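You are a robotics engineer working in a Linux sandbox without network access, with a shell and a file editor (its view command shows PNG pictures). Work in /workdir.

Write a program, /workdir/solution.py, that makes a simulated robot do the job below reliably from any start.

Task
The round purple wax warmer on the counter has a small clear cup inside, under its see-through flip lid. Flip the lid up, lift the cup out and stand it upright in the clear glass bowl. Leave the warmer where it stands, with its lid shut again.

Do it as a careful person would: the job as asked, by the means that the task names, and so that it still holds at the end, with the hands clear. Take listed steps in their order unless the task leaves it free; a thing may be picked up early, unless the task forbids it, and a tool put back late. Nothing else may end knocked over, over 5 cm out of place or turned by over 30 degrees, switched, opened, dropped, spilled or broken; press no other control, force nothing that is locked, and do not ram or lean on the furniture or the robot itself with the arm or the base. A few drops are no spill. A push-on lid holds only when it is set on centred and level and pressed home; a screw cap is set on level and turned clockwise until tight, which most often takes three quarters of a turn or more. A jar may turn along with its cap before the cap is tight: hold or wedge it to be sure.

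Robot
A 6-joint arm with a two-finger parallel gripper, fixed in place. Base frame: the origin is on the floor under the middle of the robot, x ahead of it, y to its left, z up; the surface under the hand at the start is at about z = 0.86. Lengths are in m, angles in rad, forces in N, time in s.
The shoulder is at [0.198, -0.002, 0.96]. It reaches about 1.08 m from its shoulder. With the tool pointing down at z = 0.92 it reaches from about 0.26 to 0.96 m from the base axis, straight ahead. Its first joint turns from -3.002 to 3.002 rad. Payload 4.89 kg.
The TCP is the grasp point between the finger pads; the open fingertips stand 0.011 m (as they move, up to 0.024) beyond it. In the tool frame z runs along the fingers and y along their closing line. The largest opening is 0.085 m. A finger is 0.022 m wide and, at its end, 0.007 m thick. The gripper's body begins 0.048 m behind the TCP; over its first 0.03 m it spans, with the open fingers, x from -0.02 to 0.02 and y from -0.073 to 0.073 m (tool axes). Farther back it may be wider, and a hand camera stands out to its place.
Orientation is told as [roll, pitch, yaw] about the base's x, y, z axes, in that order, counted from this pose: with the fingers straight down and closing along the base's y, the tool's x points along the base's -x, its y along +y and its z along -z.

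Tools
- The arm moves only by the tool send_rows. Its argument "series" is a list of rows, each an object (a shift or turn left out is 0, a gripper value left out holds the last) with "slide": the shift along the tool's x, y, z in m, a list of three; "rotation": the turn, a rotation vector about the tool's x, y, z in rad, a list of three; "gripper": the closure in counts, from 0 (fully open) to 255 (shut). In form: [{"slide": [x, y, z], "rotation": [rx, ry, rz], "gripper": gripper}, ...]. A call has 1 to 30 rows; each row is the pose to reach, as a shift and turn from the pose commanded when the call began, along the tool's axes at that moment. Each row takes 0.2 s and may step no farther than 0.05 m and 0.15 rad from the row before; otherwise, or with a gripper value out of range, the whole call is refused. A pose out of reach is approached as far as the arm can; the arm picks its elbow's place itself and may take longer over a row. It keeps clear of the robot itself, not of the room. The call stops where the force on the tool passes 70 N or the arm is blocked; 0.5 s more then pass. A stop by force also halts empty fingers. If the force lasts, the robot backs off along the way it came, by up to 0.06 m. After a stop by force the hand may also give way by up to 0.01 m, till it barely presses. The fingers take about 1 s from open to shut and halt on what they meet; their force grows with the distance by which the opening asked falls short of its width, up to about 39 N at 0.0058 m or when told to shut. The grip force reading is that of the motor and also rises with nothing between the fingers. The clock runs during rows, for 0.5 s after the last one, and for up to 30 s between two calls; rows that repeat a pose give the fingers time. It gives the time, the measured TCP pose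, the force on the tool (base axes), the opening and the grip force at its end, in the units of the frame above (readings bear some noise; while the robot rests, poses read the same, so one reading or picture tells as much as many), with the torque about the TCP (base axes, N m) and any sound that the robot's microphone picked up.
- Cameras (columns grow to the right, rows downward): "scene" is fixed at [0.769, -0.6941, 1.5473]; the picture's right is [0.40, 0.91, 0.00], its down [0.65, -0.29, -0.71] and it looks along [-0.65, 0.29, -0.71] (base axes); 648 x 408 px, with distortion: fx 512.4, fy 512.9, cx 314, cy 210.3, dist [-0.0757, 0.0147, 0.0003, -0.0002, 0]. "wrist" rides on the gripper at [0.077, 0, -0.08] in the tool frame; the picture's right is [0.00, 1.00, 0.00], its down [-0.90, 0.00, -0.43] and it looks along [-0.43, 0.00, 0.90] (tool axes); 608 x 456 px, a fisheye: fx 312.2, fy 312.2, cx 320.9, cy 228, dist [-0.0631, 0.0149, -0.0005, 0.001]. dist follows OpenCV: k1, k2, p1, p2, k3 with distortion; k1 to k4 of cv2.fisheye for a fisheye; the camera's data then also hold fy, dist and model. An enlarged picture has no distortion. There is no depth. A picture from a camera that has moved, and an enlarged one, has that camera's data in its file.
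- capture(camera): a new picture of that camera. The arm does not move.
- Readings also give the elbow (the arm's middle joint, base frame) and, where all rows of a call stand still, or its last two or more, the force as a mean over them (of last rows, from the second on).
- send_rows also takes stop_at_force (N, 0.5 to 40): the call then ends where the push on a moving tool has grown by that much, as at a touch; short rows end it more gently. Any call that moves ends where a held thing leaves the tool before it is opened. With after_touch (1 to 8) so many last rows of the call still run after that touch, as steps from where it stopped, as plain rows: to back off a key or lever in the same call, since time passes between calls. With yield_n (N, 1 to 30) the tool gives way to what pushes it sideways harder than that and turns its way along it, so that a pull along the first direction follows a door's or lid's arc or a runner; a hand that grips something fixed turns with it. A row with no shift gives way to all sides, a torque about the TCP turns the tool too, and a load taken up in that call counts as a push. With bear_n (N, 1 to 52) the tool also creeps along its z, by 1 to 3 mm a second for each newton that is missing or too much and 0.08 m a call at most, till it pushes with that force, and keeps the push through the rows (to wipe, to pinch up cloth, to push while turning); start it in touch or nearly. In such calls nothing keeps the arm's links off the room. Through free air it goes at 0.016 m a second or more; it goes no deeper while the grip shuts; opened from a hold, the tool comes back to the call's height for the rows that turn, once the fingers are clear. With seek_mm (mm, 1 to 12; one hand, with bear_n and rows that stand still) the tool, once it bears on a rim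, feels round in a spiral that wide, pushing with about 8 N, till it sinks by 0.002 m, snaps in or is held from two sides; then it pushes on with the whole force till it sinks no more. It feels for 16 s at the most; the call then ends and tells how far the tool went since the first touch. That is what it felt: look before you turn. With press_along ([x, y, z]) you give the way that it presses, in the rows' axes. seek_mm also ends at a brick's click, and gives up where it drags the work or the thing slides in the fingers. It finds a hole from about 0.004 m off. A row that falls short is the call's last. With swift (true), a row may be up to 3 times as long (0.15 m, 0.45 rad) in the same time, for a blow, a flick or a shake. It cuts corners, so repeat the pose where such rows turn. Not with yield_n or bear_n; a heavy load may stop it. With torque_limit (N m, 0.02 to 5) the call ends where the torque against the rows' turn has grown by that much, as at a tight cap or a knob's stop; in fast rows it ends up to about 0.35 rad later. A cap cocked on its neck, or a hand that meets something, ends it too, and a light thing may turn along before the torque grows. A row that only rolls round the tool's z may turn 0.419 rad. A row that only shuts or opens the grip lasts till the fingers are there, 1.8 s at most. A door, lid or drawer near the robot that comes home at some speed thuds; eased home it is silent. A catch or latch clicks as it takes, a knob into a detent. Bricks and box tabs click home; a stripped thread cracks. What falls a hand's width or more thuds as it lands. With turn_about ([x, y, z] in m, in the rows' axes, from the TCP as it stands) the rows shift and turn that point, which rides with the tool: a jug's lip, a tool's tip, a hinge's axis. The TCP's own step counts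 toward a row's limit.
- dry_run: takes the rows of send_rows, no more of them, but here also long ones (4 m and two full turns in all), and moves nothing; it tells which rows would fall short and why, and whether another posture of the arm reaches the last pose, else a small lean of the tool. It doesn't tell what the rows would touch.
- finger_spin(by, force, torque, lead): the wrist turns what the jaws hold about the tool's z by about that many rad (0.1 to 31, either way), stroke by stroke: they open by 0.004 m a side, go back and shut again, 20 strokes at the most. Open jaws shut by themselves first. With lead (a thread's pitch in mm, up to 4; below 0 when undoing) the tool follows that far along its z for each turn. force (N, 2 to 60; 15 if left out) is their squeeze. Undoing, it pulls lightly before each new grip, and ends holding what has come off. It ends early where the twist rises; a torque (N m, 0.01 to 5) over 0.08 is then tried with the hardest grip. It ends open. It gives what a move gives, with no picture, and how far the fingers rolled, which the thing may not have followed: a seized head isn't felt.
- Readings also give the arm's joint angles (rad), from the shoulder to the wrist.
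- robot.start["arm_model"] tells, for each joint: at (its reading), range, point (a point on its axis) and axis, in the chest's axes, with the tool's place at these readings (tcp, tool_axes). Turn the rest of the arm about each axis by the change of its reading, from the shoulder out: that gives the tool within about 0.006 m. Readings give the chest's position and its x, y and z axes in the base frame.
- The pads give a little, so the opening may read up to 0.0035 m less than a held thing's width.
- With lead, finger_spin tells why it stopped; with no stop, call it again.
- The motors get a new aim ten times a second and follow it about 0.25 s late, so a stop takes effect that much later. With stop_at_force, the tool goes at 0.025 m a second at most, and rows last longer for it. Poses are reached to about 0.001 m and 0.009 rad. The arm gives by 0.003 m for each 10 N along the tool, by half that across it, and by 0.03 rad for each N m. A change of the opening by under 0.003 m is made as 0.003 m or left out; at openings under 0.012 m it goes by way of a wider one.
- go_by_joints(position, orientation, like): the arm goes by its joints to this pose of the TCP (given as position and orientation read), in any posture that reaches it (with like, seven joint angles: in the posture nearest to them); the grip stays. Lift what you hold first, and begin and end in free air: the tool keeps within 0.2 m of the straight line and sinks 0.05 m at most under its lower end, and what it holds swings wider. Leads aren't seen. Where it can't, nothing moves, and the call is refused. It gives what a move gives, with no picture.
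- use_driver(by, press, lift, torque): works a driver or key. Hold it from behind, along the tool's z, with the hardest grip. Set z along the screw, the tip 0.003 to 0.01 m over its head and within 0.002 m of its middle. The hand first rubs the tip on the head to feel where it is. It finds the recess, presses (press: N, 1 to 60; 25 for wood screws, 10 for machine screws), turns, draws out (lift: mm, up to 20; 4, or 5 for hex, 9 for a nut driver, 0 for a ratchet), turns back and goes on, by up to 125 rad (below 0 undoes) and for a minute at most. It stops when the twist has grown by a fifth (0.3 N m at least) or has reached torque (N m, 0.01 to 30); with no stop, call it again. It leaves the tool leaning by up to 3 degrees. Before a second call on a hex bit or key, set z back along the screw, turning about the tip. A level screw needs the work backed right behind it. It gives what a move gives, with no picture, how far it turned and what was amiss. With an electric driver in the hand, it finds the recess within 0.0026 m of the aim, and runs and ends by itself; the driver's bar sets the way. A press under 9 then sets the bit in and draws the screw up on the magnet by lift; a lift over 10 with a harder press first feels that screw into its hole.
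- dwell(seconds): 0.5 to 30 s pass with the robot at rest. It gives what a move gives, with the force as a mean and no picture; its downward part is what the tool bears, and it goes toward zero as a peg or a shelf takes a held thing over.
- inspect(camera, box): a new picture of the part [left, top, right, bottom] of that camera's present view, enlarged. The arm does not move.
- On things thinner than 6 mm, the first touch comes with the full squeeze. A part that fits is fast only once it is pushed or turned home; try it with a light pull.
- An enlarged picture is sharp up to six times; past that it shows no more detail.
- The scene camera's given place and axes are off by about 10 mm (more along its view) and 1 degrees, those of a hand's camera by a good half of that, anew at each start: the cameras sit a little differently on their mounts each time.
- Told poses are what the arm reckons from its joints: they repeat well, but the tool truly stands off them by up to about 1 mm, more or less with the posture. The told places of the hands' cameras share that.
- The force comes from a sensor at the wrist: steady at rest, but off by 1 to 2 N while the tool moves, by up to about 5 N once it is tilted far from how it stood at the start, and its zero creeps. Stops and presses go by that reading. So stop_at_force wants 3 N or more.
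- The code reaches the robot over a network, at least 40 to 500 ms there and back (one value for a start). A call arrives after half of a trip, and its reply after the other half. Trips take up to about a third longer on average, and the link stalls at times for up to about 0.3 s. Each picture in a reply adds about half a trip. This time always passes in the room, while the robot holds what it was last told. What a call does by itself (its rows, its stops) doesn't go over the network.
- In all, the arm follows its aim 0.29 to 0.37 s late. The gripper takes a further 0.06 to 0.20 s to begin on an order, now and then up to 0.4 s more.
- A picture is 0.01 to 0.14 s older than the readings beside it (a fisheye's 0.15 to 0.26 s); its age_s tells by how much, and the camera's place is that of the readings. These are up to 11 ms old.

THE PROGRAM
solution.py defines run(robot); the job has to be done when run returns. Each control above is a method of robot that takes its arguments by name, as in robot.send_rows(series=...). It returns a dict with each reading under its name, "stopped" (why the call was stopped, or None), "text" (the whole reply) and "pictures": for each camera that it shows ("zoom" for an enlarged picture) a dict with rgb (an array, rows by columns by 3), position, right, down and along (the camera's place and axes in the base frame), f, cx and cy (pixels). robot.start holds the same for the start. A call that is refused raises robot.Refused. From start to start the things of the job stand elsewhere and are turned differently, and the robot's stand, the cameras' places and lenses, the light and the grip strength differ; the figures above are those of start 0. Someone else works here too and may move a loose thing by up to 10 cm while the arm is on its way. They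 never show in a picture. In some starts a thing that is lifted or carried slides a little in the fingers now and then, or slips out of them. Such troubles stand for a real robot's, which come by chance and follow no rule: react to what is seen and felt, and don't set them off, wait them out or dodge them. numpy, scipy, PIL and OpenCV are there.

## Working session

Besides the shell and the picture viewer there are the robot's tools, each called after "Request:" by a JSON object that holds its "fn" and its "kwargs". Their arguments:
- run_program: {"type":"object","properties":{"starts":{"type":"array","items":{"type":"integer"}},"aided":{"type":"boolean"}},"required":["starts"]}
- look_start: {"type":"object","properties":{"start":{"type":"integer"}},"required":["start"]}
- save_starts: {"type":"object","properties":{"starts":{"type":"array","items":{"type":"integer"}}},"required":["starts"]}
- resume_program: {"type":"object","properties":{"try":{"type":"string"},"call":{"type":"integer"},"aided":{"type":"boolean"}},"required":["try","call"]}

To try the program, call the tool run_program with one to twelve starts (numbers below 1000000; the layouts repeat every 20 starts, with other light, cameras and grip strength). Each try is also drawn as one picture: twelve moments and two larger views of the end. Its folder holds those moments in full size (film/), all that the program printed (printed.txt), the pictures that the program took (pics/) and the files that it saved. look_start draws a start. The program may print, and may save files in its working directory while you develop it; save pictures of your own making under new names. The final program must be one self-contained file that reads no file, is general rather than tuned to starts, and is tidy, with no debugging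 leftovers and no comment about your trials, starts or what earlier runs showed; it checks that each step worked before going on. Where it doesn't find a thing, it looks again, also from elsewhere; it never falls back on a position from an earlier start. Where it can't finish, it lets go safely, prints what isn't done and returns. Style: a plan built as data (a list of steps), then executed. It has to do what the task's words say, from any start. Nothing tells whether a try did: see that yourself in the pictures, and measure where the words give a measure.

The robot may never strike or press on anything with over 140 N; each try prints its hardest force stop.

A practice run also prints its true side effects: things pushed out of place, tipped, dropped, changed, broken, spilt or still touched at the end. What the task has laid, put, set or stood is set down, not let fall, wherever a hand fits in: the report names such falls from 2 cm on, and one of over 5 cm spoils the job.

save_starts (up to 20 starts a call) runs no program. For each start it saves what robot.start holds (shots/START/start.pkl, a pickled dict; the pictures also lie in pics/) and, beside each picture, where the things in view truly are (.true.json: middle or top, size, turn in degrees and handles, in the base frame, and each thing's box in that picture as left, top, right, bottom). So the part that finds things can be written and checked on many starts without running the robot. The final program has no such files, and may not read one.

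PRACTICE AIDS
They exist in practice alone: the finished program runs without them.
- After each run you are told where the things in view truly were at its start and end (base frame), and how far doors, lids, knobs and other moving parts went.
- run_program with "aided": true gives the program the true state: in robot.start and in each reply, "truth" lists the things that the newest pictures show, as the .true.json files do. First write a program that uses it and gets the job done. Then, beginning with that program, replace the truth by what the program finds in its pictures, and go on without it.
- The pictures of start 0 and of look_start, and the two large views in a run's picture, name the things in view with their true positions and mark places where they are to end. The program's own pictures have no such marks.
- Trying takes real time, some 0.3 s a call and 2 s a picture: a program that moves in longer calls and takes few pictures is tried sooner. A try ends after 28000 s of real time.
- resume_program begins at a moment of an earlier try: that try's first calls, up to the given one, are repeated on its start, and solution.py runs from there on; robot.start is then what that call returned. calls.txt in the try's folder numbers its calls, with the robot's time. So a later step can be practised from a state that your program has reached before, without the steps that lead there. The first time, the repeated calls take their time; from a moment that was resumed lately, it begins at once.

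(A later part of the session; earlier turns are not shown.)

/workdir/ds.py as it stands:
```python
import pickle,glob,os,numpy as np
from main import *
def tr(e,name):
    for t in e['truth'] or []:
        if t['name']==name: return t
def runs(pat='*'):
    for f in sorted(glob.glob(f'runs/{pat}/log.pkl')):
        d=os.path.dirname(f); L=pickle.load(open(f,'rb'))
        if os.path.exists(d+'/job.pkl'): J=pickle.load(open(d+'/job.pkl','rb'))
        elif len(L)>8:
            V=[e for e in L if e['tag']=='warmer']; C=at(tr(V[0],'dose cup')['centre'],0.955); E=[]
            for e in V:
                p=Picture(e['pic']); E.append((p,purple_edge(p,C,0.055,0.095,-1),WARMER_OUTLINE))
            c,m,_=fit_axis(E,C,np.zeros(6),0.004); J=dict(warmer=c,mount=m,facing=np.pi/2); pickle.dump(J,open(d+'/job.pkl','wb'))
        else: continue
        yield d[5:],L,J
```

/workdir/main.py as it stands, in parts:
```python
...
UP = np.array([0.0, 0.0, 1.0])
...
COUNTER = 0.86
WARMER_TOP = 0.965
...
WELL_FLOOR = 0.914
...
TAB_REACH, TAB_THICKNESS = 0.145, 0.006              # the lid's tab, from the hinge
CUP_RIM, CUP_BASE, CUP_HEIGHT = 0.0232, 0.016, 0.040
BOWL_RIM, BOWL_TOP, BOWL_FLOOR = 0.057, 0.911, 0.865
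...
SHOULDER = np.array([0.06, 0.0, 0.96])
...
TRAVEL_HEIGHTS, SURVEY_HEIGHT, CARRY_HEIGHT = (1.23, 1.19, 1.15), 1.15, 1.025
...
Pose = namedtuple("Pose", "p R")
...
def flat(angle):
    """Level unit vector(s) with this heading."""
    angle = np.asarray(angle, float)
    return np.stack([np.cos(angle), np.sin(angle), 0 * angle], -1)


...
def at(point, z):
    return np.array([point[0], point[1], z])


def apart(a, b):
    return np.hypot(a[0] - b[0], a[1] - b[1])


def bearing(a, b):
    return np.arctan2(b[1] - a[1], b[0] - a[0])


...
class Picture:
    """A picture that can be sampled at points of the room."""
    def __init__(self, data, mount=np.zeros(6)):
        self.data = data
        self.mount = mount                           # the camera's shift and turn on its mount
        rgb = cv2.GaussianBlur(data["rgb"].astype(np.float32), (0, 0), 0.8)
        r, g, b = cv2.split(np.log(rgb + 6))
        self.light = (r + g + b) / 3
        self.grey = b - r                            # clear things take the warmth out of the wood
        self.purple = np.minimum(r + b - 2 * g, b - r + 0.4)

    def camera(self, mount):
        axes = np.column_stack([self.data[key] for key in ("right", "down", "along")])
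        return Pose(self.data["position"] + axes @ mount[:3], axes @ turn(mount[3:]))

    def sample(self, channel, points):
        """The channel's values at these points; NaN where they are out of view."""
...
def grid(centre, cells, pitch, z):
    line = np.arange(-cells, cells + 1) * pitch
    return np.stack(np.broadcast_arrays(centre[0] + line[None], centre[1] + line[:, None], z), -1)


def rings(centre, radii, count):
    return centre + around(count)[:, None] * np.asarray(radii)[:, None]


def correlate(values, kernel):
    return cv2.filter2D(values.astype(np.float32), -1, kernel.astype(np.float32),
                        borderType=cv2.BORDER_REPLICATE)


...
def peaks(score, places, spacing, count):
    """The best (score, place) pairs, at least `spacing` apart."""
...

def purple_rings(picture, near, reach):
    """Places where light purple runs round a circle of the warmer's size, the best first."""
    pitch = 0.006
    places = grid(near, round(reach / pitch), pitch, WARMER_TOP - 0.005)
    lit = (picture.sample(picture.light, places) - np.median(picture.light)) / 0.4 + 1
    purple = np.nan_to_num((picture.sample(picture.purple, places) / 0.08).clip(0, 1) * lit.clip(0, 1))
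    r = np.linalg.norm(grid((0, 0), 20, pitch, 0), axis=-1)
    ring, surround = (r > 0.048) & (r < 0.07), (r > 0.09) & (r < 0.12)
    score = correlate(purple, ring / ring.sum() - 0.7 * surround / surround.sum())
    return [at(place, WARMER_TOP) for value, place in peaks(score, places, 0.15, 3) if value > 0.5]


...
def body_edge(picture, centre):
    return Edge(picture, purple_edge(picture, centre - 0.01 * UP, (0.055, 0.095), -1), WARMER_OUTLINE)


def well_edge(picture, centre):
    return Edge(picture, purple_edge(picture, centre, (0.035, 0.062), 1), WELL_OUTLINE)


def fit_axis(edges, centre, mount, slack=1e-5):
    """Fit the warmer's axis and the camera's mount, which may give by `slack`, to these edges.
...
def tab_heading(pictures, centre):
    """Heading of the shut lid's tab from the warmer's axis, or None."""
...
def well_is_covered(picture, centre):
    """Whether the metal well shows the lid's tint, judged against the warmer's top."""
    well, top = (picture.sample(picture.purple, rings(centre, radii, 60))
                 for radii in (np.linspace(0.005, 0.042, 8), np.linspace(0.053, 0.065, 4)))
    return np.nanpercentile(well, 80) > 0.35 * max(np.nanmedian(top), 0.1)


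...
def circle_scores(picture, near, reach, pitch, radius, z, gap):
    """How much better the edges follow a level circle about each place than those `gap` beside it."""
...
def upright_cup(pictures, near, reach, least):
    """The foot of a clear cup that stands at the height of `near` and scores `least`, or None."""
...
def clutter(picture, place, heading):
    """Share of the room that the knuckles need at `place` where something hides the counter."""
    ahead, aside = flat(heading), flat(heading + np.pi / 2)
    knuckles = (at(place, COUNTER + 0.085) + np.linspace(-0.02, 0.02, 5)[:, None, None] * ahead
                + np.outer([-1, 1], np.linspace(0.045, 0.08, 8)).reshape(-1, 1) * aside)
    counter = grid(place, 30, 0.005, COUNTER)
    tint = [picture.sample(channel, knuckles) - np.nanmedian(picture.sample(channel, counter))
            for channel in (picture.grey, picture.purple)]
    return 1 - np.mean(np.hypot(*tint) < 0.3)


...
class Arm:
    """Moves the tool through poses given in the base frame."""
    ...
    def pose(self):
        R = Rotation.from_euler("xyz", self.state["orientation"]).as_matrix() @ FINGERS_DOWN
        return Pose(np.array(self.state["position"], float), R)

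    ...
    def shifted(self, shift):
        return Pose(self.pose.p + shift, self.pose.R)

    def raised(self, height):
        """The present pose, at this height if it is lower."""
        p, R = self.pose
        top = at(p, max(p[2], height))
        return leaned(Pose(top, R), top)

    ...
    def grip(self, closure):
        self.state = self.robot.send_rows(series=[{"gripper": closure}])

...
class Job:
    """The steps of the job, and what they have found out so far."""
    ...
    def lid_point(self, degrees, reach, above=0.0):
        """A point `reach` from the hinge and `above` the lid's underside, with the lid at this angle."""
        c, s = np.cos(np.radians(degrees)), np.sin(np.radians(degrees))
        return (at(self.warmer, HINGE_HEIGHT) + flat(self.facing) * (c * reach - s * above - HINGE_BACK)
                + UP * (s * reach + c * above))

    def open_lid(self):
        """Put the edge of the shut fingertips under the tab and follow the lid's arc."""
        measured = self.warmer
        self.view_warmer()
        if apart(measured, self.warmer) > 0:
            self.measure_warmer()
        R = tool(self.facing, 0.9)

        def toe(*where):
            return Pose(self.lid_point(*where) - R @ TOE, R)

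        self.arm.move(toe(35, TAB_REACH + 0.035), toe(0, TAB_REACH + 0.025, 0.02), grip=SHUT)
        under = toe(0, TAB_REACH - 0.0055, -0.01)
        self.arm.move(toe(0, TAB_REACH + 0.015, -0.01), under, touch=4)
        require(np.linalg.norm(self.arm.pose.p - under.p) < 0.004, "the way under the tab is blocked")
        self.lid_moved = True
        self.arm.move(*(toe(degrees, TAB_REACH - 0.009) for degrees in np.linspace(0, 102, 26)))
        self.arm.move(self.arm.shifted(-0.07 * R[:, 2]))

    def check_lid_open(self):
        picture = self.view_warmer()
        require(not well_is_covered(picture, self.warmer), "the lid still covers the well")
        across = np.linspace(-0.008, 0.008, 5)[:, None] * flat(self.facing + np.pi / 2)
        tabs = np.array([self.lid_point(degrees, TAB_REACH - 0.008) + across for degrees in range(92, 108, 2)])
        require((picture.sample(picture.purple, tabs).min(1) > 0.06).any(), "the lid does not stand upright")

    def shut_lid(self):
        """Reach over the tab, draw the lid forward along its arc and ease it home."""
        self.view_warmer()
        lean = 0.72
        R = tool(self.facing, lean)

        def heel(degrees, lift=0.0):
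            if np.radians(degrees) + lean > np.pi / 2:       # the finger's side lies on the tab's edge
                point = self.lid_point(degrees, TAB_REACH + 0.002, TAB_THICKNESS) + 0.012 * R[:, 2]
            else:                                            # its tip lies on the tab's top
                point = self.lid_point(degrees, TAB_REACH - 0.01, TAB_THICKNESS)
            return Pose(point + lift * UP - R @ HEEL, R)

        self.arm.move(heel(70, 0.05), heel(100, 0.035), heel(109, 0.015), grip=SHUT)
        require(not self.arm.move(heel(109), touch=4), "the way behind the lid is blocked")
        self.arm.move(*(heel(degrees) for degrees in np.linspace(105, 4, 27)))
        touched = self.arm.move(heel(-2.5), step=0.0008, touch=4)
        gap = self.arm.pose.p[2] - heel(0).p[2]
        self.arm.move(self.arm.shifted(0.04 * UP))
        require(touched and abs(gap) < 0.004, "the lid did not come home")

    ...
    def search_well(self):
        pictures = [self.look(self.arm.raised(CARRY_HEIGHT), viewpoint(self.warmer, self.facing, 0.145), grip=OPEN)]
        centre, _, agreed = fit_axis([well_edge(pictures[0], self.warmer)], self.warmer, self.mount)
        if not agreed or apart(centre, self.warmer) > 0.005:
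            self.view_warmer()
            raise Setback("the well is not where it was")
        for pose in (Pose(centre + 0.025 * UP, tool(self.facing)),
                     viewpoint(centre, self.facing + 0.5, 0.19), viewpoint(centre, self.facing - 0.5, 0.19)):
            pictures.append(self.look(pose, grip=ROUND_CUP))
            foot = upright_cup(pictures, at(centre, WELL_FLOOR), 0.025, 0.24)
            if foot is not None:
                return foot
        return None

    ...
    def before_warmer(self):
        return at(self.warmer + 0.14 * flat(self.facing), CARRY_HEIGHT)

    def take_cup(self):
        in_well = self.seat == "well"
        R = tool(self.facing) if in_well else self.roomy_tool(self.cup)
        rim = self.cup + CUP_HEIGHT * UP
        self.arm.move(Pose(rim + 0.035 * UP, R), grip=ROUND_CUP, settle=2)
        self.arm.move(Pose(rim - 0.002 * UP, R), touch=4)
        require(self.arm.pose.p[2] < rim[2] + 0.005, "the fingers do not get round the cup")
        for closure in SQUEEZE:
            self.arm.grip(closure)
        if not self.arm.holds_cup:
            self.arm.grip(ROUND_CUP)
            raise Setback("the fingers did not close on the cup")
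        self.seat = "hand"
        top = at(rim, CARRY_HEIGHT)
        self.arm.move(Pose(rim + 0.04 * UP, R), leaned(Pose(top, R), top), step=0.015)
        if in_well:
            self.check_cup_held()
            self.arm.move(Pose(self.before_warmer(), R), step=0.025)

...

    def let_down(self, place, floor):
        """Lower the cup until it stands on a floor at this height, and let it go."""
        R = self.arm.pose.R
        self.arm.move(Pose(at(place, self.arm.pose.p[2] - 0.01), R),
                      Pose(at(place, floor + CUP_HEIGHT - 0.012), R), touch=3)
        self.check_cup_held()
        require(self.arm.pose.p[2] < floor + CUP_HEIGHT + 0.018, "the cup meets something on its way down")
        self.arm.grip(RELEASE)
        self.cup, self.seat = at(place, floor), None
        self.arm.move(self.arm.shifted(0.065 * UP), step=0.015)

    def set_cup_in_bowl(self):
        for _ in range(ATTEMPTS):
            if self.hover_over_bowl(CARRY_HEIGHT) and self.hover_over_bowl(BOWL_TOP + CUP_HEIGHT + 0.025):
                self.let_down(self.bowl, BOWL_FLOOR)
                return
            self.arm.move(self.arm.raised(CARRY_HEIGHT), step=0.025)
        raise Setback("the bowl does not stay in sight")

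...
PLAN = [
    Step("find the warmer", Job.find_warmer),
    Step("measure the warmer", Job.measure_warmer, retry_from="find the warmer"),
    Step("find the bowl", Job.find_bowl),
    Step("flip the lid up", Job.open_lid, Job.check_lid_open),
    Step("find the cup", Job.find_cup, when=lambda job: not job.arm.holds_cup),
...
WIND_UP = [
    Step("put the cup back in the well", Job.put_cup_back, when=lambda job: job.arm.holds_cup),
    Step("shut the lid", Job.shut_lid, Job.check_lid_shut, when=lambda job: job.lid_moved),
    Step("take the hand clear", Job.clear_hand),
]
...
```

```bash
cd /workdir && cat > w10.py <<'E'
from ds import *
import sys
class R: start={}
for n,L,J in runs('01[23489]*'):
    W=J['warmer']
    if J['facing'] is None: continue
    j=Job(R); j.__dict__.update(J); out=[]
    V=[e for e in L if e['tag'] in ('check_lid_open/view_warmer','check_lid_open')]
    U=[e for e in L if e['tag'] in ('check_lid_shut/view_warmer','check_lid_shut')]
    if not U: continue
    for e in (V[0],U[0]):
        p=Picture(e['pic'],J['mount']); r,g,b=cv2.split(np.log(cv2.GaussianBlur(e['pic']['rgb'].astype(np.float32),(0,0),0.8)+6)); m=r+b-2*g
        well=p.sample(m,rings(W,np.linspace(0.005, 0.047, 12),60))
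        side=flat(j.facing+np.pi/2)
        disc=np.array([[j.lid_point(100,r_)+s*side for s in np.linspace(-0.03,0.03,7)] for r_ in np.linspace(0.03,0.11,9)])
        across = np.linspace(-0.008, 0.008, 5)[:, None] * side
        tabs=np.array([j.lid_point(d,TAB_REACH-0.008)+across for d in range(92,108,2)])
        out.append('med%.2f gr%.2f w50 %.2f w80 %.2f w95 %.2f disc %.2f tab %.2f'%(np.median(m),np.median(b-r),*(np.percentile(well,[50,80,95])-np.median(m)),np.nanmedian(p.sample(m,disc))-np.median(m),p.sample(m,tabs).min(1).max()-np.median(m)))
    print(n[9:].ljust(4),' | '.join(out))
E
python w10.py
```

```text
10   med-0.03 gr-0.28 w50 0.02 w80 0.03 w95 0.05 disc 0.25 tab 0.27 | med-0.04 gr-0.28 w50 0.23 w80 0.25 w95 0.25 disc -0.07 tab 0.03
3    med-0.08 gr-0.32 w50 0.07 w80 0.09 w95 0.11 disc 0.24 tab 0.24 | med-0.09 gr-0.33 w50 0.21 w80 0.27 w95 0.29 disc -0.08 tab 0.00
11   med-0.03 gr-0.30 w50 0.04 w80 0.05 w95 0.06 disc 0.25 tab 0.26 | med-0.04 gr-0.30 w50 0.12 w80 0.19 w95 0.25 disc -0.07 tab 0.05
12   med-0.03 gr-0.17 w50 0.03 w80 0.04 w95 0.05 disc 0.23 tab 0.24 | med-0.04 gr-0.18 w50 0.24 w80 0.27 w95 0.28 disc -0.08 tab 0.01
13   med-0.02 gr-0.35 w50 0.05 w80 0.06 w95 0.07 disc 0.26 tab 0.24 | med-0.03 gr-0.36 w50 0.23 w80 0.28 w95 0.29 disc -0.09 tab 0.00
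14   med-0.06 gr-0.23 w50 0.07 w80 0.08 w95 0.09 disc 0.24 tab 0.26 | med-0.07 gr-0.25 w50 0.25 w80 0.28 w95 0.29 disc -0.10 tab 0.01
15   med-0.03 gr-0.28 w50 0.04 w80 0.04 w95 0.06 disc 0.25 tab 0.26 | med-0.04 gr-0.29 w50 0.13 w80 0.20 w95 0.25 disc -0.07 tab 0.03
16   med-0.05 gr-0.39 w50 0.05 w80 0.06 w95 0.07 disc 0.25 tab 0.25 | med-0.06 gr-0.40 w50 0.25 w80 0.28 w95 0.29 disc -0.09 tab 0.02
17   med-0.06 gr-0.34 w50 0.07 w80 0.09 w95 0.11 disc 0.23 tab 0.25 | med-0.07 gr-0.35 w50 0.26 w80 0.31 w95 0.32 disc -0.10 tab 0.00
19   med-0.03 gr-0.30 w50 0.03 w80 0.04 w95 0.05 disc 0.25 tab 0.27 | med-0.04 gr-0.31 w50 0.12 w80 0.20 w95 0.24 disc -0.08 tab 0.03
9    med-0.05 gr-0.21 w50 0.04 w80 0.05 w95 0.06 disc 0.24 tab 0.25 | med-0.05 gr-0.22 w50 0.23 w80 0.26 w95 0.27 disc -0.08 tab 0.02
18   med-0.01 gr-0.28 w50 0.05 w80 0.06 w95 0.07 disc 0.23 tab 0.23 | med-0.02 gr-0.30 w50 0.18 w80 0.27 w95 0.28 disc -0.06 tab 0.06
20   med-0.06 gr-0.23 w50 0.04 w80 0.05 w95 0.06 disc 0.25 tab 0.27 | med-0.07 gr-0.24 w50 0.22 w80 0.25 w95 0.27 disc -0.08 tab 0.02
22   med-0.09 gr-0.30 w50 0.04 w80 0.05 w95 0.05 disc 0.24 tab 0.26 | med-0.10 gr-0.32 w50 0.24 w80 0.27 w95 0.28 disc -0.10 tab 0.01
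23   med-0.04 gr-0.27 w50 0.03 w80 0.04 w95 0.06 disc 0.25 tab 0.27 | med-0.04 gr-0.30 w50 0.21 w80 0.25 w95 0.26 disc -0.07 tab 0.01
24   med-0.04 gr-0.33 w50 0.04 w80 0.04 w95 0.06 disc 0.25 tab 0.27 | med-0.04 gr-0.34 w50 0.07 w80 0.19 w95 0.25 disc -0.07 tab 0.03
25   med-0.02 gr-0.35 w50 0.05 w80 0.06 w95 0.06 disc 0.25 tab 0.25 | med-0.03 gr-0.37 w50 0.19 w80 0.27 w95 0.28 disc -0.10 tab 0.02
26   med-0.03 gr-0.24 w50 0.02 w80 0.04 w95 0.06 disc 0.25 tab 0.27 | med-0.03 gr-0.26 w50 0.23 w80 0.26 w95 0.27 disc -0.08 tab 0.02
27   med-0.04 gr-0.33 w50 0.06 w80 0.07 w95 0.08 disc 0.24 tab 0.26 | med-0.05 gr-0.34 w50 0.28 w80 0.30 w95 0.31 disc -0.09 tab 0.02
28   med-0.04 gr-0.31 w50 0.04 w80 0.04 w95 0.06 disc 0.24 tab 0.29 | med-0.04 gr-0.32 w50 0.11 w80 0.20 w95 0.25 disc -0.08 tab 0.04
29   med-0.05 gr-0.36 w50 0.08 w80 0.09 w95 0.11 disc 0.24 tab 0.26 | med-0.06 gr-0.37 w50 0.23 w80 0.30 w95 0.31 disc -0.09 tab 0.02
30   med-0.01 gr-0.32 w50 0.03 w80 0.05 w95 0.06 disc 0.25 tab 0.28 | med-0.01 gr-0.33 w50 0.22 w80 0.26 w95 0.27 disc -0.08 tab 0.05
13   med-0.02 gr-0.35 w50 0.05 w80 0.06 w95 0.07 disc 0.26 tab 0.25 | med-0.03 gr-0.37 w50 0.24 w80 0.28 w95 0.30 disc -0.09 tab 0.01
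21   med-0.05 gr-0.21 w50 0.05 w80 0.06 w95 0.07 disc 0.24 tab 0.25 | med-0.06 gr-0.22 w50 0.25 w80 0.28 w95 0.29 disc -0.09 tab 0.02
23   med-0.04 gr-0.28 w50 0.03 w80 0.04 w95 0.06 disc 0.25 tab 0.26 | med-0.04 gr-0.29 w50 0.22 w80 0.26 w95 0.27 disc -0.07 tab 0.01
100  med-0.05 gr-0.31 w50 0.05 w80 0.06 w95 0.07 disc 0.23 tab 0.25 | med-0.06 gr-0.32 w50 0.24 w80 0.28 w95 0.29 disc -0.07 tab 0.02
101  med0.01 gr-0.33 w50 0.08 w80 0.11 w95 0.12 disc 0.24 tab 0.26 | med0.00 gr-0.34 w50 0.28 w80 0.30 w95 0.31 disc -0.10 tab 0.01
102  med-0.06 gr-0.22 w50 0.05 w80 0.06 w95 0.07 disc 0.24 tab 0.24 | med-0.07 gr-0.23 w50 0.28 w80 0.30 w95 0.31 disc -0.09 tab 0.04
103  med-0.05 gr-0.15 w50 0.03 w80 0.04 w95 0.06 disc 0.24 tab 0.26 | med-0.05 gr-0.17 w50 0.21 w80 0.24 w95 0.25 disc -0.09 tab 0.01
104  med-0.01 gr-0.30 w50 0.04 w80 0.05 w95 0.08 disc 0.25 tab 0.27 | med-0.02 gr-0.32 w50 0.11 w80 0.19 w95 0.26 disc -0.04 tab 0.06
105  med-0.04 gr-0.32 w50 0.04 w80 0.05 w95 0.06 disc 0.25 tab 0.25 | med-0.05 gr-0.33 w50 0.19 w80 0.25 w95 0.27 disc -0.07 tab 0.03
106  med-0.03 gr-0.33 w50 0.06 w80 0.07 w95 0.08 disc 0.26 tab 0.27 | med-0.03 gr-0.35 w50 0.22 w80 0.25 w95 0.27 disc -0.09 tab 0.02
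107  med-0.04 gr-0.30 w50 0.04 w80 0.04 w95 0.06 disc 0.25 tab 0.28 | med-0.05 gr-0.31 w50 0.13 w80 0.20 w95 0.25 disc -0.08 tab 0.05
108  med-0.03 gr-0.34 w50 0.05 w80 0.06 w95 0.08 disc 0.25 tab 0.26 | med-0.04 gr-0.35 w50 0.24 w80 0.28 w95 0.29 disc -0.08 tab 0.02
109  med-0.04 gr-0.32 w50 0.04 w80 0.04 w95 0.06 disc 0.25 tab 0.27 | med-0.04 gr-0.33 w50 0.12 w80 0.20 w95 0.25 disc -0.08 tab 0.02
110  med-0.09 gr-0.25 w50 0.05 w80 0.06 w95 0.06 disc 0.24 tab 0.23 | med-0.10 gr-0.27 w50 0.26 w80 0.28 w95 0.29 disc -0.08 tab 0.00
32   med-0.01 gr-0.44 w50 0.04 w80 0.05 w95 0.06 disc 0.25 tab 0.24 | med-0.01 gr-0.46 w50 0.22 w80 0.27 w95 0.28 disc -0.10 tab 0.01
```

```bash
cd /workdir && cat data.py | head -30; cat > w11.py <<'E'
from ds import *
import main,sys
from data import starts
def variants(d,mount=np.zeros(6)):
    p=Picture(d,mount); r,g,b=cv2.split(np.log(cv2.GaussianBlur(d['rgb'].astype(np.float32),(0,0),0.8)+6)); m=r+b-2*g; t=m-np.median(m); gr=b-r
    for pu in (np.minimum(m,gr+0.4),np.minimum(t-0.04,gr+0.4),np.minimum(t-0.04,gr-np.median(gr)+0.1),np.minimum(t-0.06,gr-np.median(gr)+0.1)):
        p.purple=pu; yield p
def scores(picture,near,reach):
    pitch = 0.006
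    places = grid(near, round(reach / pitch), pitch, WARMER_TOP - 0.005)
    lit = (picture.sample(picture.light, places) - np.median(picture.light)) / 0.4 + 1
    purple = np.nan_to_num((picture.sample(picture.purple, places) / 0.08).clip(0, 1) * lit.clip(0, 1))
    r = np.linalg.norm(grid((0, 0), 20, pitch, 0), axis=-1)
    ring, surround = (r > 0.048) & (r < 0.07), (r > 0.09) & (r < 0.12)
    score = correlate(purple, ring / ring.sum() - 0.7 * surround / surround.sum())
    return peaks(score, places, 0.15, 3)
S={}
def add(kind,d,C,near,reach,n):
    row=[]
    for p in variants(d):
        pk=scores(p,near,reach); t=max([v for v,q in pk if apart(q,C)<0.05]+[0]); f=max([v for v,q in pk if apart(q,C)>=0.05]+[0]); row.append((t,f))
    S.setdefault(kind,[]).append(row)
for n,L,J in runs('01[23489]*'):
    W=J['warmer']
    if J['facing'] is None: continue
    for e in L:
        if e['pic']['model']!='fisheye': add('scene',e['pic'],W,SHOULDER,1.0,n)
        elif e['tag'] in('find_warmer',): add('survey',e['pic'],W,W,0.45,n)
        elif e['tag'] in('measure_warmer',): add('measure',e['pic'],W,W,0.2,n)
        elif e['tag'].startswith('check_lid_open'): add('open',e['pic'],W,W,0.2,n)
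for k,v in S.items():
    v=np.array(v); print(k,len(v))
    for i in range(v.shape[1]): print('   true',np.sort(v[:,i,0])[:4].round(2),'false',np.sort(v[:,i,1])[::-1][:4].round(2))
E
python w11.py
```

```text
import pickle,glob,json,numpy as np
def logs():
    for f in sorted(glob.glob('runs/*/log.pkl')):
        L=pickle.load(open(f,'rb'))
        if len(L)>8: yield f.split('/')[1],L
def tr(e,name):
    for t in e['truth'] or []:
        if t['name']==name: return np.array(t['centre'])
def starts():
    for d in sorted(glob.glob('shots/*'),key=lambda s:int(s[6:])):
        T={}
        for c in ('scene','wrist'):
            for t in json.load(open(f'{d}/pics/000_{c}.true.json'))['things']: T[t['name']]=np.array(t['centre'])
        yield d[6:],pickle.load(open(d+'/start.pkl','rb')),T
scene 38
   true [0.73 0.73 0.73 0.73] false [0.45 0.44 0.39 0.39]
   true [0.72 0.72 0.73 0.73] false [0.55 0.37 0.35 0.35]
   true [0.72 0.72 0.73 0.75] false [0.53 0.5  0.46 0.46]
   true [0.69 0.71 0.71 0.74] false [0.49 0.46 0.45 0.45]
survey 38
   true [0.86 0.88 0.88 0.89] false [0.32 0.29 0.29 0.27]
   true [0.87 0.87 0.87 0.88] false [0.38 0.32 0.32 0.31]
   true [0.87 0.87 0.87 0.88] false [0.48 0.47 0.44 0.44]
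   true [0.88 0.89 0.89 0.89] false [0.47 0.46 0.42 0.42]
measure 114
   true [0.73 0.74 0.74 0.8 ] false [0.23 0.21 0.21 0.2 ]
   true [0.74 0.75 0.77 0.78] false [0.11 0.1  0.1  0.08]
   true [0.78 0.78 0.79 0.79] false [0.11 0.1  0.1  0.08]
   true [0.78 0.78 0.8  0.8 ] false [0.02 0.01 0.01 0.01]
open 41
   true [0.75 0.76 0.77 0.77] false [0.62 0.58 0.54 0.53]
   true [0.72 0.76 0.77 0.78] false [0.61 0.57 0.54 0.53]
   true [0.72 0.76 0.77 0.77] false [0.62 0.62 0.58 0.54]
   true [0.66 0.75 0.76 0.76] false [0.62 0.62 0.59 0.54]
```

```bash
cd /workdir && python - <<'E'
s=open('main.py').read()
s=s.replace('''        self.purple = np.minimum(r + b - 2 * g, b - r + 0.4)
''','''        self.magenta = r + b - 2 * g - np.median(r + b - 2 * g)
        self.purple = np.minimum(self.magenta - 0.04, self.grey + 0.4)
''')
s=s.replace('''    """Whether the metal well shows the lid's tint, judged against the warmer's top."""
    well, top = (picture.sample(picture.purple, rings(centre, radii, 60))
                 for radii in (np.linspace(0.005, 0.042, 8), np.linspace(0.053, 0.065, 4)))
    return np.nanpercentile(well, 80) > 0.35 * max(np.nanmedian(top), 0.1)
''','''    """Whether the metal well shows the lid's tint anywhere; glare on the lid may hide most of it."""
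    well = picture.sample(picture.magenta, rings(centre, np.linspace(0.005, 0.045, 12), 60))
    return np.nanpercentile(well, 95) > 0.175
''')
s=s.replace("(picture.sample(picture.purple, tabs).min(1) > 0.06).any()","(picture.sample(picture.magenta, tabs).min(1) > 0.14).any()")
s=s.replace("for channel in (picture.grey, picture.purple)]\n    return 1 - np.mean","for channel in (picture.grey, picture.magenta)]\n    return 1 - np.mean")
open('main.py','w').write(s)
E
cat > w2.py <<'E'
from ds import *
import main,sys
A={}; TB=[]; WC={}; out=[]; CL=[]; SC={}
class R: start={}
def cupscore(P,near,reach):
    lo,hi=0,1
    for _ in range(7):
        mid=(lo+hi)/2
        if upright_cup(P,near,reach,mid) is None: hi=mid
        else: lo=mid
    return lo
for n,L,J in runs(sys.argv[1]):
    if J['facing'] is None: continue
    j=Job(R); j.__dict__.update(J); W=J['warmer']
    for e in L:
        if e['pic']['model']!='fisheye': continue
        p=Picture(e['pic'],J['mount']); tag=e['tag'].split('/')[0]
        if tag in('measure_warmer','check_lid_open','check_lid_shut'): A.setdefault(tag,[]).append(fit_axis([body_edge(p,W)],W,J['mount'])[2])
        if tag in('check_lid_open','check_lid_shut'): WC.setdefault(tag,[]).append(np.nanpercentile(p.sample(p.magenta, rings(W, np.linspace(0.005, 0.045, 12), 60)),95))
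        if tag=='find_cup' and e['opening']>0.08: A.setdefault('well',[]).append(fit_axis([well_edge(p,W)],W,J['mount'])[2])
        if tag=='check_lid_open':
            across = np.linspace(-0.008, 0.008, 5)[:, None] * flat(j.facing + np.pi / 2)
            TB.append(p.sample(p.magenta,np.array([j.lid_point(d,TAB_REACH-0.008)+across for d in range(92,108,2)])).min(1).max())
        if tag=='find_bowl': CL.append(clutter(p,J['bowl'],J['facing']))
    E=[body_edge(Picture(e['pic']),W) for e in L if e['tag']=='measure_warmer'][:3]
    c,m,a=fit_axis(E,W,np.zeros(6),0.004); h=tab_heading([Picture(e.picture.data,m) for e in E],c); out.append((a,apart(c,np.round(W*20-[.4,-.4,0])/20+[.02,-.02,0]),np.degrees(h)))
    P=[Picture(e['pic'],J['mount']) for e in L if e['tag'].startswith('find_cup')]
    if P: SC.setdefault('well',[]).append(cupscore(P,at(W,WELL_FLOOR),0.025))
    P=[Picture(e['pic'],J['mount']) for e in L if e['tag'].startswith('check_cup_in_bowl')]
    if P: SC.setdefault('bowl',[]).append(cupscore(P[:1],at(J['bowl'],BOWL_FLOOR),0.022))
out=np.array(out,float); print('fit',out[:,0].mean(),out[:,1].max(),out[:,2].min(),out[:,2].max())
print({k:(sum(v),len(v)) for k,v in A.items()},'tab',np.sort(TB)[:4],{k:(min(v),max(v)) for k,v in WC.items()},'clutter',np.sort(CL)[::-1][:5],{k:np.sort(v)[:6].round(2) for k,v in SC.items()})
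E
python w2.py '01[23489]*'
```

```text
fit 1.0 0.002092978039451043 89.0 91.0
{'measure_warmer': (114, 114), 'check_lid_open': (41, 41), 'well': (37, 37), 'check_lid_shut': (37, 37)} tab [0.23148438 0.23366305 0.23674616 0.23996022] {'check_lid_open': (np.float32(0.042389162), np.float32(0.12023434)), 'check_lid_shut': (np.float32(0.23984315), np.float32(0.31674388))} clutter [0.125  0.0875 0.0625 0.0625 0.05  ] {'well': array([0.26, 0.27, 0.27, 0.28, 0.31, 0.34]), 'bowl': array([0.32, 0.37, 0.39, 0.41, 0.41, 0.41])}
```

```bash
cd /workdir && cat > w12.py <<'E'
from ds import *
rows=[]
for n,L,J in runs('01[23489]*'):
    if J['facing'] is None: continue
    W=J['warmer']; V=[e for e in L if e['tag'].startswith('find_cup')]
    if not V: continue
    near=at(W,WELL_FLOOR); S=[]; txt=''
    for e in V:
        p=Picture(e['pic'],J['mount'])
        rim,pl=circle_scores(p,near,0.025,0.0006,CUP_RIM,near[2]+CUP_HEIGHT,0.004); base,_=circle_scores(p,near,0.025,0.0006,CUP_BASE,near[2]+0.002,0.004)
        S.append((rim,base))
    tot=np.mean([0.6*a+0.4*b for a,b in S],0); i=np.unravel_index(tot.argmax(),tot.shape); pk=peaks(tot,pl,0.005,2)
    rows.append((pk[0][0],n,V,J,'%.2f next %.2f off %.4f '%(pk[0][0],pk[1][0],apart(pk[0][1],W))+' '.join('r%.2f b%.2f'%(a[i],b[i]) for a,b in S)))
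rows.sort(key=lambda r:r[0]); ims=[]
for r in rows: print(r[1],r[4])
for s,n,V,J,t in rows[:6]:
    col=[]
    for e in V[:2]:
        p=Picture(e['pic'],J['mount']); g=grid(J['warmer'],100,0.0006,0.954)
        col.append(np.nan_to_num(np.stack([p.sample(e['pic']['rgb'][...,k].astype(np.float32),g) for k in (2,1,0)],-1)).astype(np.uint8))
    ims.append(np.vstack(col))
cv2.imwrite('m.png',np.hstack(ims))
E
python w12.py
```

```text
019_start109 0.26 next 0.11 off 0.0006 r0.05 b0.21 r0.46 b0.33
013_start18 0.27 next 0.13 off 0.0012 r0.27 b0.44 r0.38 b-0.04
014_start24 0.28 next 0.14 off 0.0000 r-0.01 b0.19 r0.56 b0.37
014_start18 0.29 next 0.13 off 0.0012 r0.28 b0.42 r0.39 b0.02
019_start105 0.31 next 0.13 off 0.0012 r0.09 b0.56 r0.44 b0.22
013_start11 0.34 next 0.12 off 0.0006 r0.16 b0.30 r0.52 b0.39
019_start107 0.35 next 0.13 off 0.0008 r0.11 b0.22 r0.65 b0.41
013_start15 0.36 next 0.17 off 0.0008 r0.21 b0.27 r0.58 b0.33
014_start25 0.37 next 0.13 off 0.0006 r0.22 b0.37 r0.51 b0.37
013_start19 0.38 next 0.16 off 0.0008 r0.20 b0.30 r0.62 b0.37
019_start32 0.39 next 0.12 off 0.0006 r0.35 b0.42 r0.38 b0.47
019_start100 0.40 next 0.15 off 0.0008 r0.03 b0.49 r0.67 b0.45
014_start28 0.40 next 0.19 off 0.0006 r0.14 b0.59 r0.55 b0.38
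019_start104 0.41 next 0.14 off 0.0006 r0.04 b0.58 r0.66 b0.40
014_start23 0.41 next 0.16 off 0.0006 r0.10 b0.65 r0.58 b0.36
019_start102 0.41 next 0.14 off 0.0006 r0.25 b0.51 r0.52 b0.38
014_start30 0.41 next 0.15 off 0.0000 r0.18 b0.62 r0.52 b0.38
018_start23 0.42 next 0.15 off 0.0000 r0.10 b0.62 r0.61 b0.38
019_start110 0.42 next 0.14 off 0.0000 r0.25 b0.45 r0.56 b0.42
019_start103 0.44 next 0.14 off 0.0006 r0.18 b0.61 r0.65 b0.33
012_start10 0.45 next 0.12 off 0.0000 r0.23 b0.56 r0.66 b0.37
013_start12 0.45 next 0.17 off 0.0006 r0.25 b0.62 r0.56 b0.42
014_start22 0.46 next 0.11 off 0.0006 r0.35 b0.38 r0.68 b0.36
014_start26 0.46 next 0.12 off 0.0012 r0.44 b0.35 r0.59 b0.42
013_start16 0.47 next 0.14 off 0.0018 r0.26 b0.64 r0.69 b0.29
013_start9 0.48 next 0.13 off 0.0006 r0.28 b0.59 r0.71 b0.31
013_start13 0.49 next 0.14 off 0.0006 r0.34 b0.46 r0.78 b0.31
018_start13 0.50 next 0.16 off 0.0006 r0.34 b0.46 r0.79 b0.34
013_start14 0.51 next 0.13 off 0.0000 r0.46 b0.42 r0.69 b0.39
019_start108 0.51 next 0.13 off 0.0012 r0.43 b0.43 r0.66 b0.48
014_start27 0.52 next 0.18 off 0.0000 r0.46 b0.66 r0.58 b0.39
014_start29 0.53 next 0.13 off 0.0000 r0.55 b0.47 r0.59 b0.47
014_start20 0.54 next 0.10 off 0.0012 r0.52 b0.48 r0.72 b0.34
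012_start3 0.55 next 0.16 off 0.0013 r0.48 b0.44 r0.75 b0.45
018_start21 0.55 next 0.15 off 0.0006 r0.49 b0.74 r0.61 b0.35
019_start106 0.56 next 0.14 off 0.0006 r0.58 b0.44 r0.69 b0.46
013_start17 0.58 next 0.13 off 0.0006 r0.54 b0.63 r0.68 b0.42
```

View /workdir/m.png

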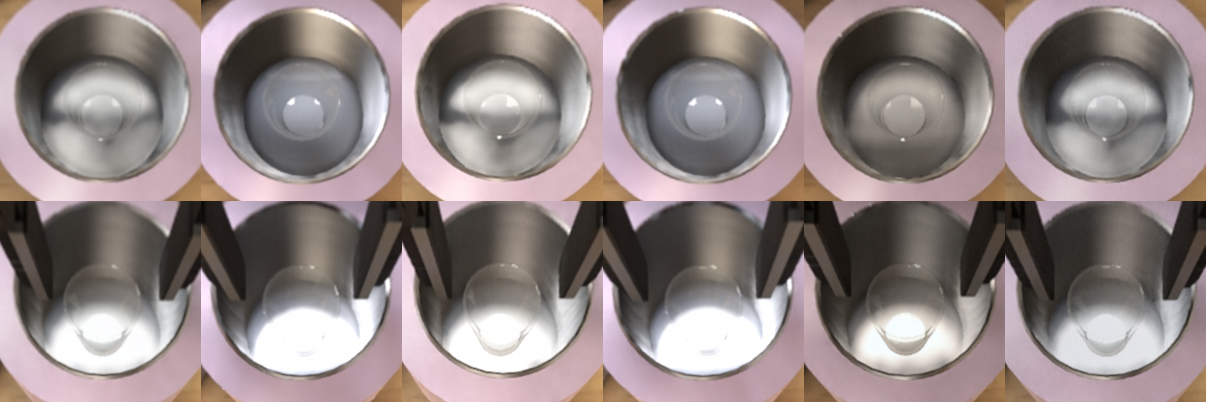

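```bash
cd /workdir && python - <<'E'
s=open('main.py').read()
s=s.replace("foot = upright_cup(pictures, at(centre, WELL_FLOOR), 0.025, 0.24)","foot = upright_cup(pictures, at(centre, WELL_FLOOR), 0.025, 0.32 / np.sqrt(len(pictures)))")
open('main.py','w').write(s)
E
cat > scen.py <<'E'

# ===== fault injection (development only) =====
import os as _os
_inner = run
def run(robot):
    key = int(round(abs(robot.start['position'][0]) * 1e4 + abs(robot.start['position'][1]) * 1e4))
    sc = SCENARIOS[key % len(SCENARIOS)] if isinstance(SCENARIOS, list) else SCENARIOS
    print('SCENARIO', sc)
    done = set(); g = globals()
    def once(n):
        if n in done: return False
        done.add(n); return True
    def patch(name, pre=None, post=None):
        f = getattr(Job, name)
        def w(self, *a, **k):
            if pre: pre(self)
            r = f(self, *a, **k)
            if post: post(self)
            return r
        w.__name__ = name; setattr(Job, name, w)
        for P in (PLAN, WIND_UP):
            for i, s in enumerate(P):
                if s.act is f: P[i] = s._replace(act=w)
                if s.check is f: P[i] = P[i]._replace(check=w)
    def drop(job):
        job.arm.grip(95); job.robot.dwell(seconds=0.6); job.arm.grip(130)
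    if 'noscene' in sc:
        pr = purple_rings
        g['purple_rings'] = lambda p, n, r: [] if r == 1.0 else pr(p, n, r)
    if 'bowlmoved' in sc:
        def f(job):
            if once('b'): job.bowl = job.bowl + np.array([0.07, -0.07 if 'A' in sc else 0.07, 0]) * (1 if 'A' in sc else -1)
        patch('set_cup_in_bowl', pre=f)
    if 'warmermoved' in sc:
        def f(job):
            if once('w'): job.warmer = job.warmer + np.array([-0.06, 0.07, 0])
        patch('open_lid', pre=f)
        def f2(job):
            if once('w2'): job.warmer = job.warmer + np.array([-0.04, 0.05, 0])
        patch('shut_lid', pre=f2)
    if 'nobowl' in sc:
        def f(job): g['bowl_in'] = lambda *a, **k: None
        patch('set_cup_in_bowl', pre=f)
    if 'dropwell' in sc:
        h = float(sc.split('dropwell')[1].split()[0]); mv = Arm.move; J = []
        patch('take_cup', pre=J.append)
        def move(self, *poses, **k):
            if J and J[0].seat == 'hand' and once('d'):
                mv(self, self.shifted(h * UP), step=0.015); drop(J[0])
            return mv(self, *poses, **k)
        Arm.move = move
    if 'dropcounter' in sc:
        h = float(sc.split('dropcounter')[1].split()[0])
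        def f(job):
            if once('d'):
                p = 0.5 * (job.before_warmer() + job.bowl); p = job.bowl + 0.1 * flat(bearing(job.bowl, job.before_warmer()))
                job.arm.move(Pose(at(p, CARRY_HEIGHT), job.arm.pose.R), Pose(at(p, COUNTER + 0.04 + h), job.arm.pose.R), step=0.02); drop(job)
                job.arm.move(job.arm.raised(CARRY_HEIGHT), step=0.02)
        patch('set_cup_in_bowl', pre=f)
    if 'dropbowl' in sc:
        def f(job):
            if once('d'): drop(job)
        patch('let_down', pre=f)
    if 'emptywell' in sc:
        def f(job):
            if once('e'): print('empty well ->', job.search_well())
        patch('shut_lid', pre=f)
    _inner(robot)
E
cat > mks.sh <<'E'
#!/bin/sh
(cat main.py tail.py scen.py; echo "SCENARIOS = $1") > solution.py; python -c "import ast;ast.parse(open('solution.py').read())"
E
chmod +x mks.sh; ./mks.sh "'noscene bowlmovedA warmermoved emptywell'"
```

```text
(no output)
```

Request:
{"fn": "run_program", "kwargs": {"starts": [101,109,23], "aided": true}}

```text
start 101: the program ran to its end; ended at 136 s after 73 calls; force stops 0; side effects: none; picture: runs/020_start101/film.png
truly, at the start (base frame, m): dose cup middle [0.37, -0.72, 0.934], turned 0.0 degrees; glass blending bowl middle [0.218, -0.488, 0.885], turned 58.0 degrees; wax warmer lid middle [0.37, -0.719, 0.973], turned to -0.0 degrees (shut 0.0, open 105.0); towel warmer door middle [0.709, -0.568, 1.019], turned to 0.0 degrees (shut 0.0, open 110.0); wax puck middle [0.369, -0.498, 0.871], turned -173.0 degrees
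truly, at the end (base frame, m): dose cup middle [0.218, -0.489, 0.885], turned 5.0 degrees; glass blending bowl middle [0.218, -0.488, 0.885], turned 58.0 degrees; wax warmer lid middle [0.37, -0.719, 0.973], turned to -0.0 degrees (shut 0.0, open 105.0); wax warmer plug middle [0.36, -0.911, 1.03], turned -180.0 degrees; towel warmer plug middle [0.43, -0.911, 1.03], turned -180.0 degrees; facial steamer plug middle [0.29, -0.911, 1.03], turned -180.0 degrees; wax warmer middle [0.37, -0.714, 0.912], turned -180.0 degrees; wax warmer dial middle [0.37, -0.619, 0.888], turned to 0.0 degrees (shut 0.0, open 140.0); wax warmer cord middle [0.363, -0.872, 0.906]; bath oil jar middle [0.227, -0.981, 1.238], turned 174.0 degrees; towel warmer cord middle [0.481, -0.875, 0.894]; wax puck middle [0.353, -0.545, 0.871], turned -173.0 degrees; wax puck middle [0.404, -0.537, 0.871], turned -173.0 degrees; facial steamer cord middle [0.231, -0.874, 0.887]; facial steamer middle [0.135, -0.74, 0.977], turned -180.0 degrees; wax puck dish middle [0.375, -0.52, 0.867], turned -173.0 degrees
truly, parts that move: wax warmer lid turns from 0 (shut) to 105 (open) degrees: -0 at the start, -0 to 102.5 on the way, -0 at the end; towel warmer door turns from 0 (shut) to 110 (open) degrees: 0 at the start, 0 to 0 on the way, 0 at the end; wax warmer dial turns from 0 (shut) to 140 (open) degrees: 0 at the start, 0 to 0 on the way, 0 at the end; facial steamer switch turns from 0 (shut) to 44 (open) degrees: -0 at the start, -0 to -0 on the way, -0 at the end; top left counter drawer slides from 0 (shut) to 359 (open) mm: 0 at the start, 0 to 0 on the way, 0 at the end
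SCENARIO noscene bowlmovedA warmermoved emptywell
empty well -> None
Done: the cup stands in the bowl and the warmer's lid is shut.
openings [0.0473] mount z -0.0017 t 135.9 warmer [ 0.3689 -0.7205] facing 89

start 109: the program ran to its end; ended at 119 s after 73 calls; force stops 0; side effects: none; picture: runs/020_start109/film.png
truly, at the start (base frame, m): dose cup middle [0.42, -0.72, 0.934], turned 0.0 degrees; glass blending bowl middle [0.204, -0.578, 0.885], turned -107.0 degrees; wax warmer lid middle [0.42, -0.719, 0.973], turned to -0.0 degrees (shut 0.0, open 105.0); brush drying rack middle [-0.06, -0.65, 0.932], turned 180.0 degrees; tumbler middle [0.08, -0.49, 0.908], turned 180.0 degrees; makeup sponge middle [-0.04, -0.47, 0.882]; makeup sponge middle [-0.09, -0.47, 0.882]; facial steamer middle [0.185, -0.74, 0.977], turned -180.0 degrees; facial steamer switch middle [0.19, -0.661, 0.886], turned to -0.0 degrees (shut 0.0, open 44.0); powder brush middle [-0.22, -0.48, 0.867], turned -90.0 degrees; hair dryer middle [-0.308, -0.65, 0.978], turned 180.0 degrees; foundation brush middle [-0.22, -0.44, 0.866], turned -90.0 degrees; hair dryer stand middle [-0.32, -0.65, 0.897], turned 180.0 degrees; nail polish bottle middle [-0.001, -0.972, 1.218], turned 179.0 degrees; nail polish bottle middle [0.125, -0.975, 1.218], turned 179.0 degrees
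truly, at the end (base frame, m): dose cup middle [0.205, -0.578, 0.885], turned 0.0 degrees; glass blending bowl middle [0.204, -0.578, 0.885], turned -107.0 degrees; wax warmer lid middle [0.42, -0.719, 0.973], turned to -0.0 degrees (shut 0.0, open 105.0); wax warmer plug middle [0.41, -0.911, 1.03], turned -180.0 degrees; towel warmer plug middle [0.48, -0.911, 1.03], turned -180.0 degrees; facial steamer plug middle [0.34, -0.911, 1.03], turned -180.0 degrees; wax warmer middle [0.42, -0.714, 0.912], turned -180.0 degrees; wax warmer dial middle [0.42, -0.619, 0.888], turned to 0.0 degrees (shut 0.0, open 140.0); wax warmer cord middle [0.413, -0.872, 0.906]; wax puck middle [0.403, -0.545, 0.871], turned -173.0 degrees; towel warmer cord middle [0.531, -0.875, 0.894]; wax puck middle [0.454, -0.537, 0.871], turned -173.0 degrees; facial steamer middle [0.185, -0.74, 0.977], turned -180.0 degrees; facial steamer cord middle [0.281, -0.874, 0.887]; wax puck dish middle [0.425, -0.52, 0.867], turned -173.0 degrees; wax puck middle [0.419, -0.498, 0.871], turned -173.0 degrees
truly, parts that move: wax warmer lid turns from 0 (shut) to 105 (open) degrees: -0 at the start, -0 to 102.9 on the way, -0 at the end; facial steamer switch turns from 0 (shut) to 44 (open) degrees: -0 at the start, -0 to -0 on the way, -0 at the end; hair dryer switch turns from 0 (shut) to 44 (open) degrees: -0 at the start, -0 to -0 on the way, -0 at the end; wax warmer dial turns from 0 (shut) to 140 (open) degrees: 0 at the start, 0 to 0 on the way, 0 at the end; towel warmer door turns from 0 (shut) to 110 (open) degrees: 0 at the start, 0 to 0 on the way, 0 at the end
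SCENARIO noscene bowlmovedA warmermoved emptywell
empty well -> None
Done: the cup stands in the bowl and the warmer's lid is shut.
openings [0.0475] mount z -0.0084 t 118.5 warmer [ 0.4182 -0.7213] facing 90

start 23: the program ran to its end; ended at 121 s after 73 calls; force stops 0; side effects: none; picture: runs/020_start23/film.png
truly, at the start (base frame, m): dose cup middle [0.47, -0.77, 0.934], turned 0.0 degrees; glass blending bowl middle [0.293, -0.519, 0.885], turned 157.0 degrees; wax warmer lid middle [0.47, -0.769, 0.973], turned to -0.0 degrees (shut 0.0, open 105.0); wax puck middle [0.469, -0.548, 0.871], turned -173.0 degrees; wax puck dish middle [0.475, -0.57, 0.867], turned -173.0 degrees; wax puck middle [0.504, -0.587, 0.871], turned -173.0 degrees; wax puck middle [0.453, -0.595, 0.871], turned -173.0 degrees; towel warmer door middle [0.809, -0.618, 1.019], turned to 0.0 degrees (shut 0.0, open 110.0)
truly, at the end (base frame, m): dose cup middle [0.291, -0.519, 0.885], turned 0.0 degrees; glass blending bowl middle [0.293, -0.519, 0.885], turned 157.0 degrees; wax warmer lid middle [0.47, -0.769, 0.973], turned to -0.0 degrees (shut 0.0, open 105.0); wax warmer plug middle [0.46, -0.961, 1.03], turned -180.0 degrees; wax warmer middle [0.47, -0.764, 0.912], turned -180.0 degrees; facial steamer plug middle [0.39, -0.961, 1.03], turned -180.0 degrees; towel warmer plug middle [0.53, -0.961, 1.03], turned -180.0 degrees; wax warmer dial middle [0.47, -0.669, 0.888], turned to 0.0 degrees (shut 0.0, open 140.0); wax warmer cord middle [0.463, -0.922, 0.906]; wax puck middle [0.453, -0.595, 0.871], turned -173.0 degrees; wax puck middle [0.504, -0.587, 0.871], turned -173.0 degrees; wax puck dish middle [0.475, -0.57, 0.867],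 turned -173.0 degrees; facial steamer middle [0.235, -0.79, 0.977], turned -180.0 degrees; wax puck middle [0.469, -0.548, 0.871], turned -173.0 degrees; facial steamer switch middle [0.24, -0.711, 0.886], turned to -0.0 degrees (shut 0.0, open 44.0); towel warmer cord middle [0.581, -0.925, 0.894]
truly, parts that move: wax warmer lid turns from 0 (shut) to 105 (open) degrees: -0 at the start, -0 to 101.9 on the way, -0 at the end; towel warmer door turns from 0 (shut) to 110 (open) degrees: 0 at the start, 0 to 0 on the way, 0 at the end; wax warmer dial turns from 0 (shut) to 140 (open) degrees: 0 at the start, 0 to 0 on the way, 0 at the end; facial steamer switch turns from 0 (shut) to 44 (open) degrees: -0 at the start, -0 to -0 on the way, -0 at the end; top left counter drawer slides from 0 (shut) to 359 (open) mm: 0 at the start, 0 to 0 on the way, 0 at the end
SCENARIO noscene bowlmovedA warmermoved emptywell
empty well -> None
Done: the cup stands in the bowl and the warmer's lid is shut.
openings [0.0475] mount z -0.006 t 120.8 warmer [ 0.4688 -0.7723] facing 90
```

```bash
cd /workdir && cat > w13.py <<'E'
from ds import *
import sys
for n,L,J in runs(sys.argv[1]):
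    W=J['warmer']; near=at(W,WELL_FLOOR)
    V=[e for e in L if e['tag']=='search_well']; S=[]; txt=[]
    for e in V:
        p=Picture(e['pic'],J['mount'])
        rim,pl=circle_scores(p,near,0.025,0.0006,CUP_RIM,near[2]+CUP_HEIGHT,0.004); base,_=circle_scores(p,near,0.025,0.0006,CUP_BASE,near[2]+0.002,0.004)
        S.append(0.6*rim+0.4*base); pk=peaks(np.mean(S,0),pl,0.005,1)[0]; txt.append('%.2f(%.3f)'%(pk[0],apart(pk[1],W)))
    print(n,txt)
E
python w13.py '020*'; ./mks.sh "['dropwell0.02','dropwell0.045','dropwell0.03']"
```

```text
020_start101 []
020_start109 []
020_start23 []
```

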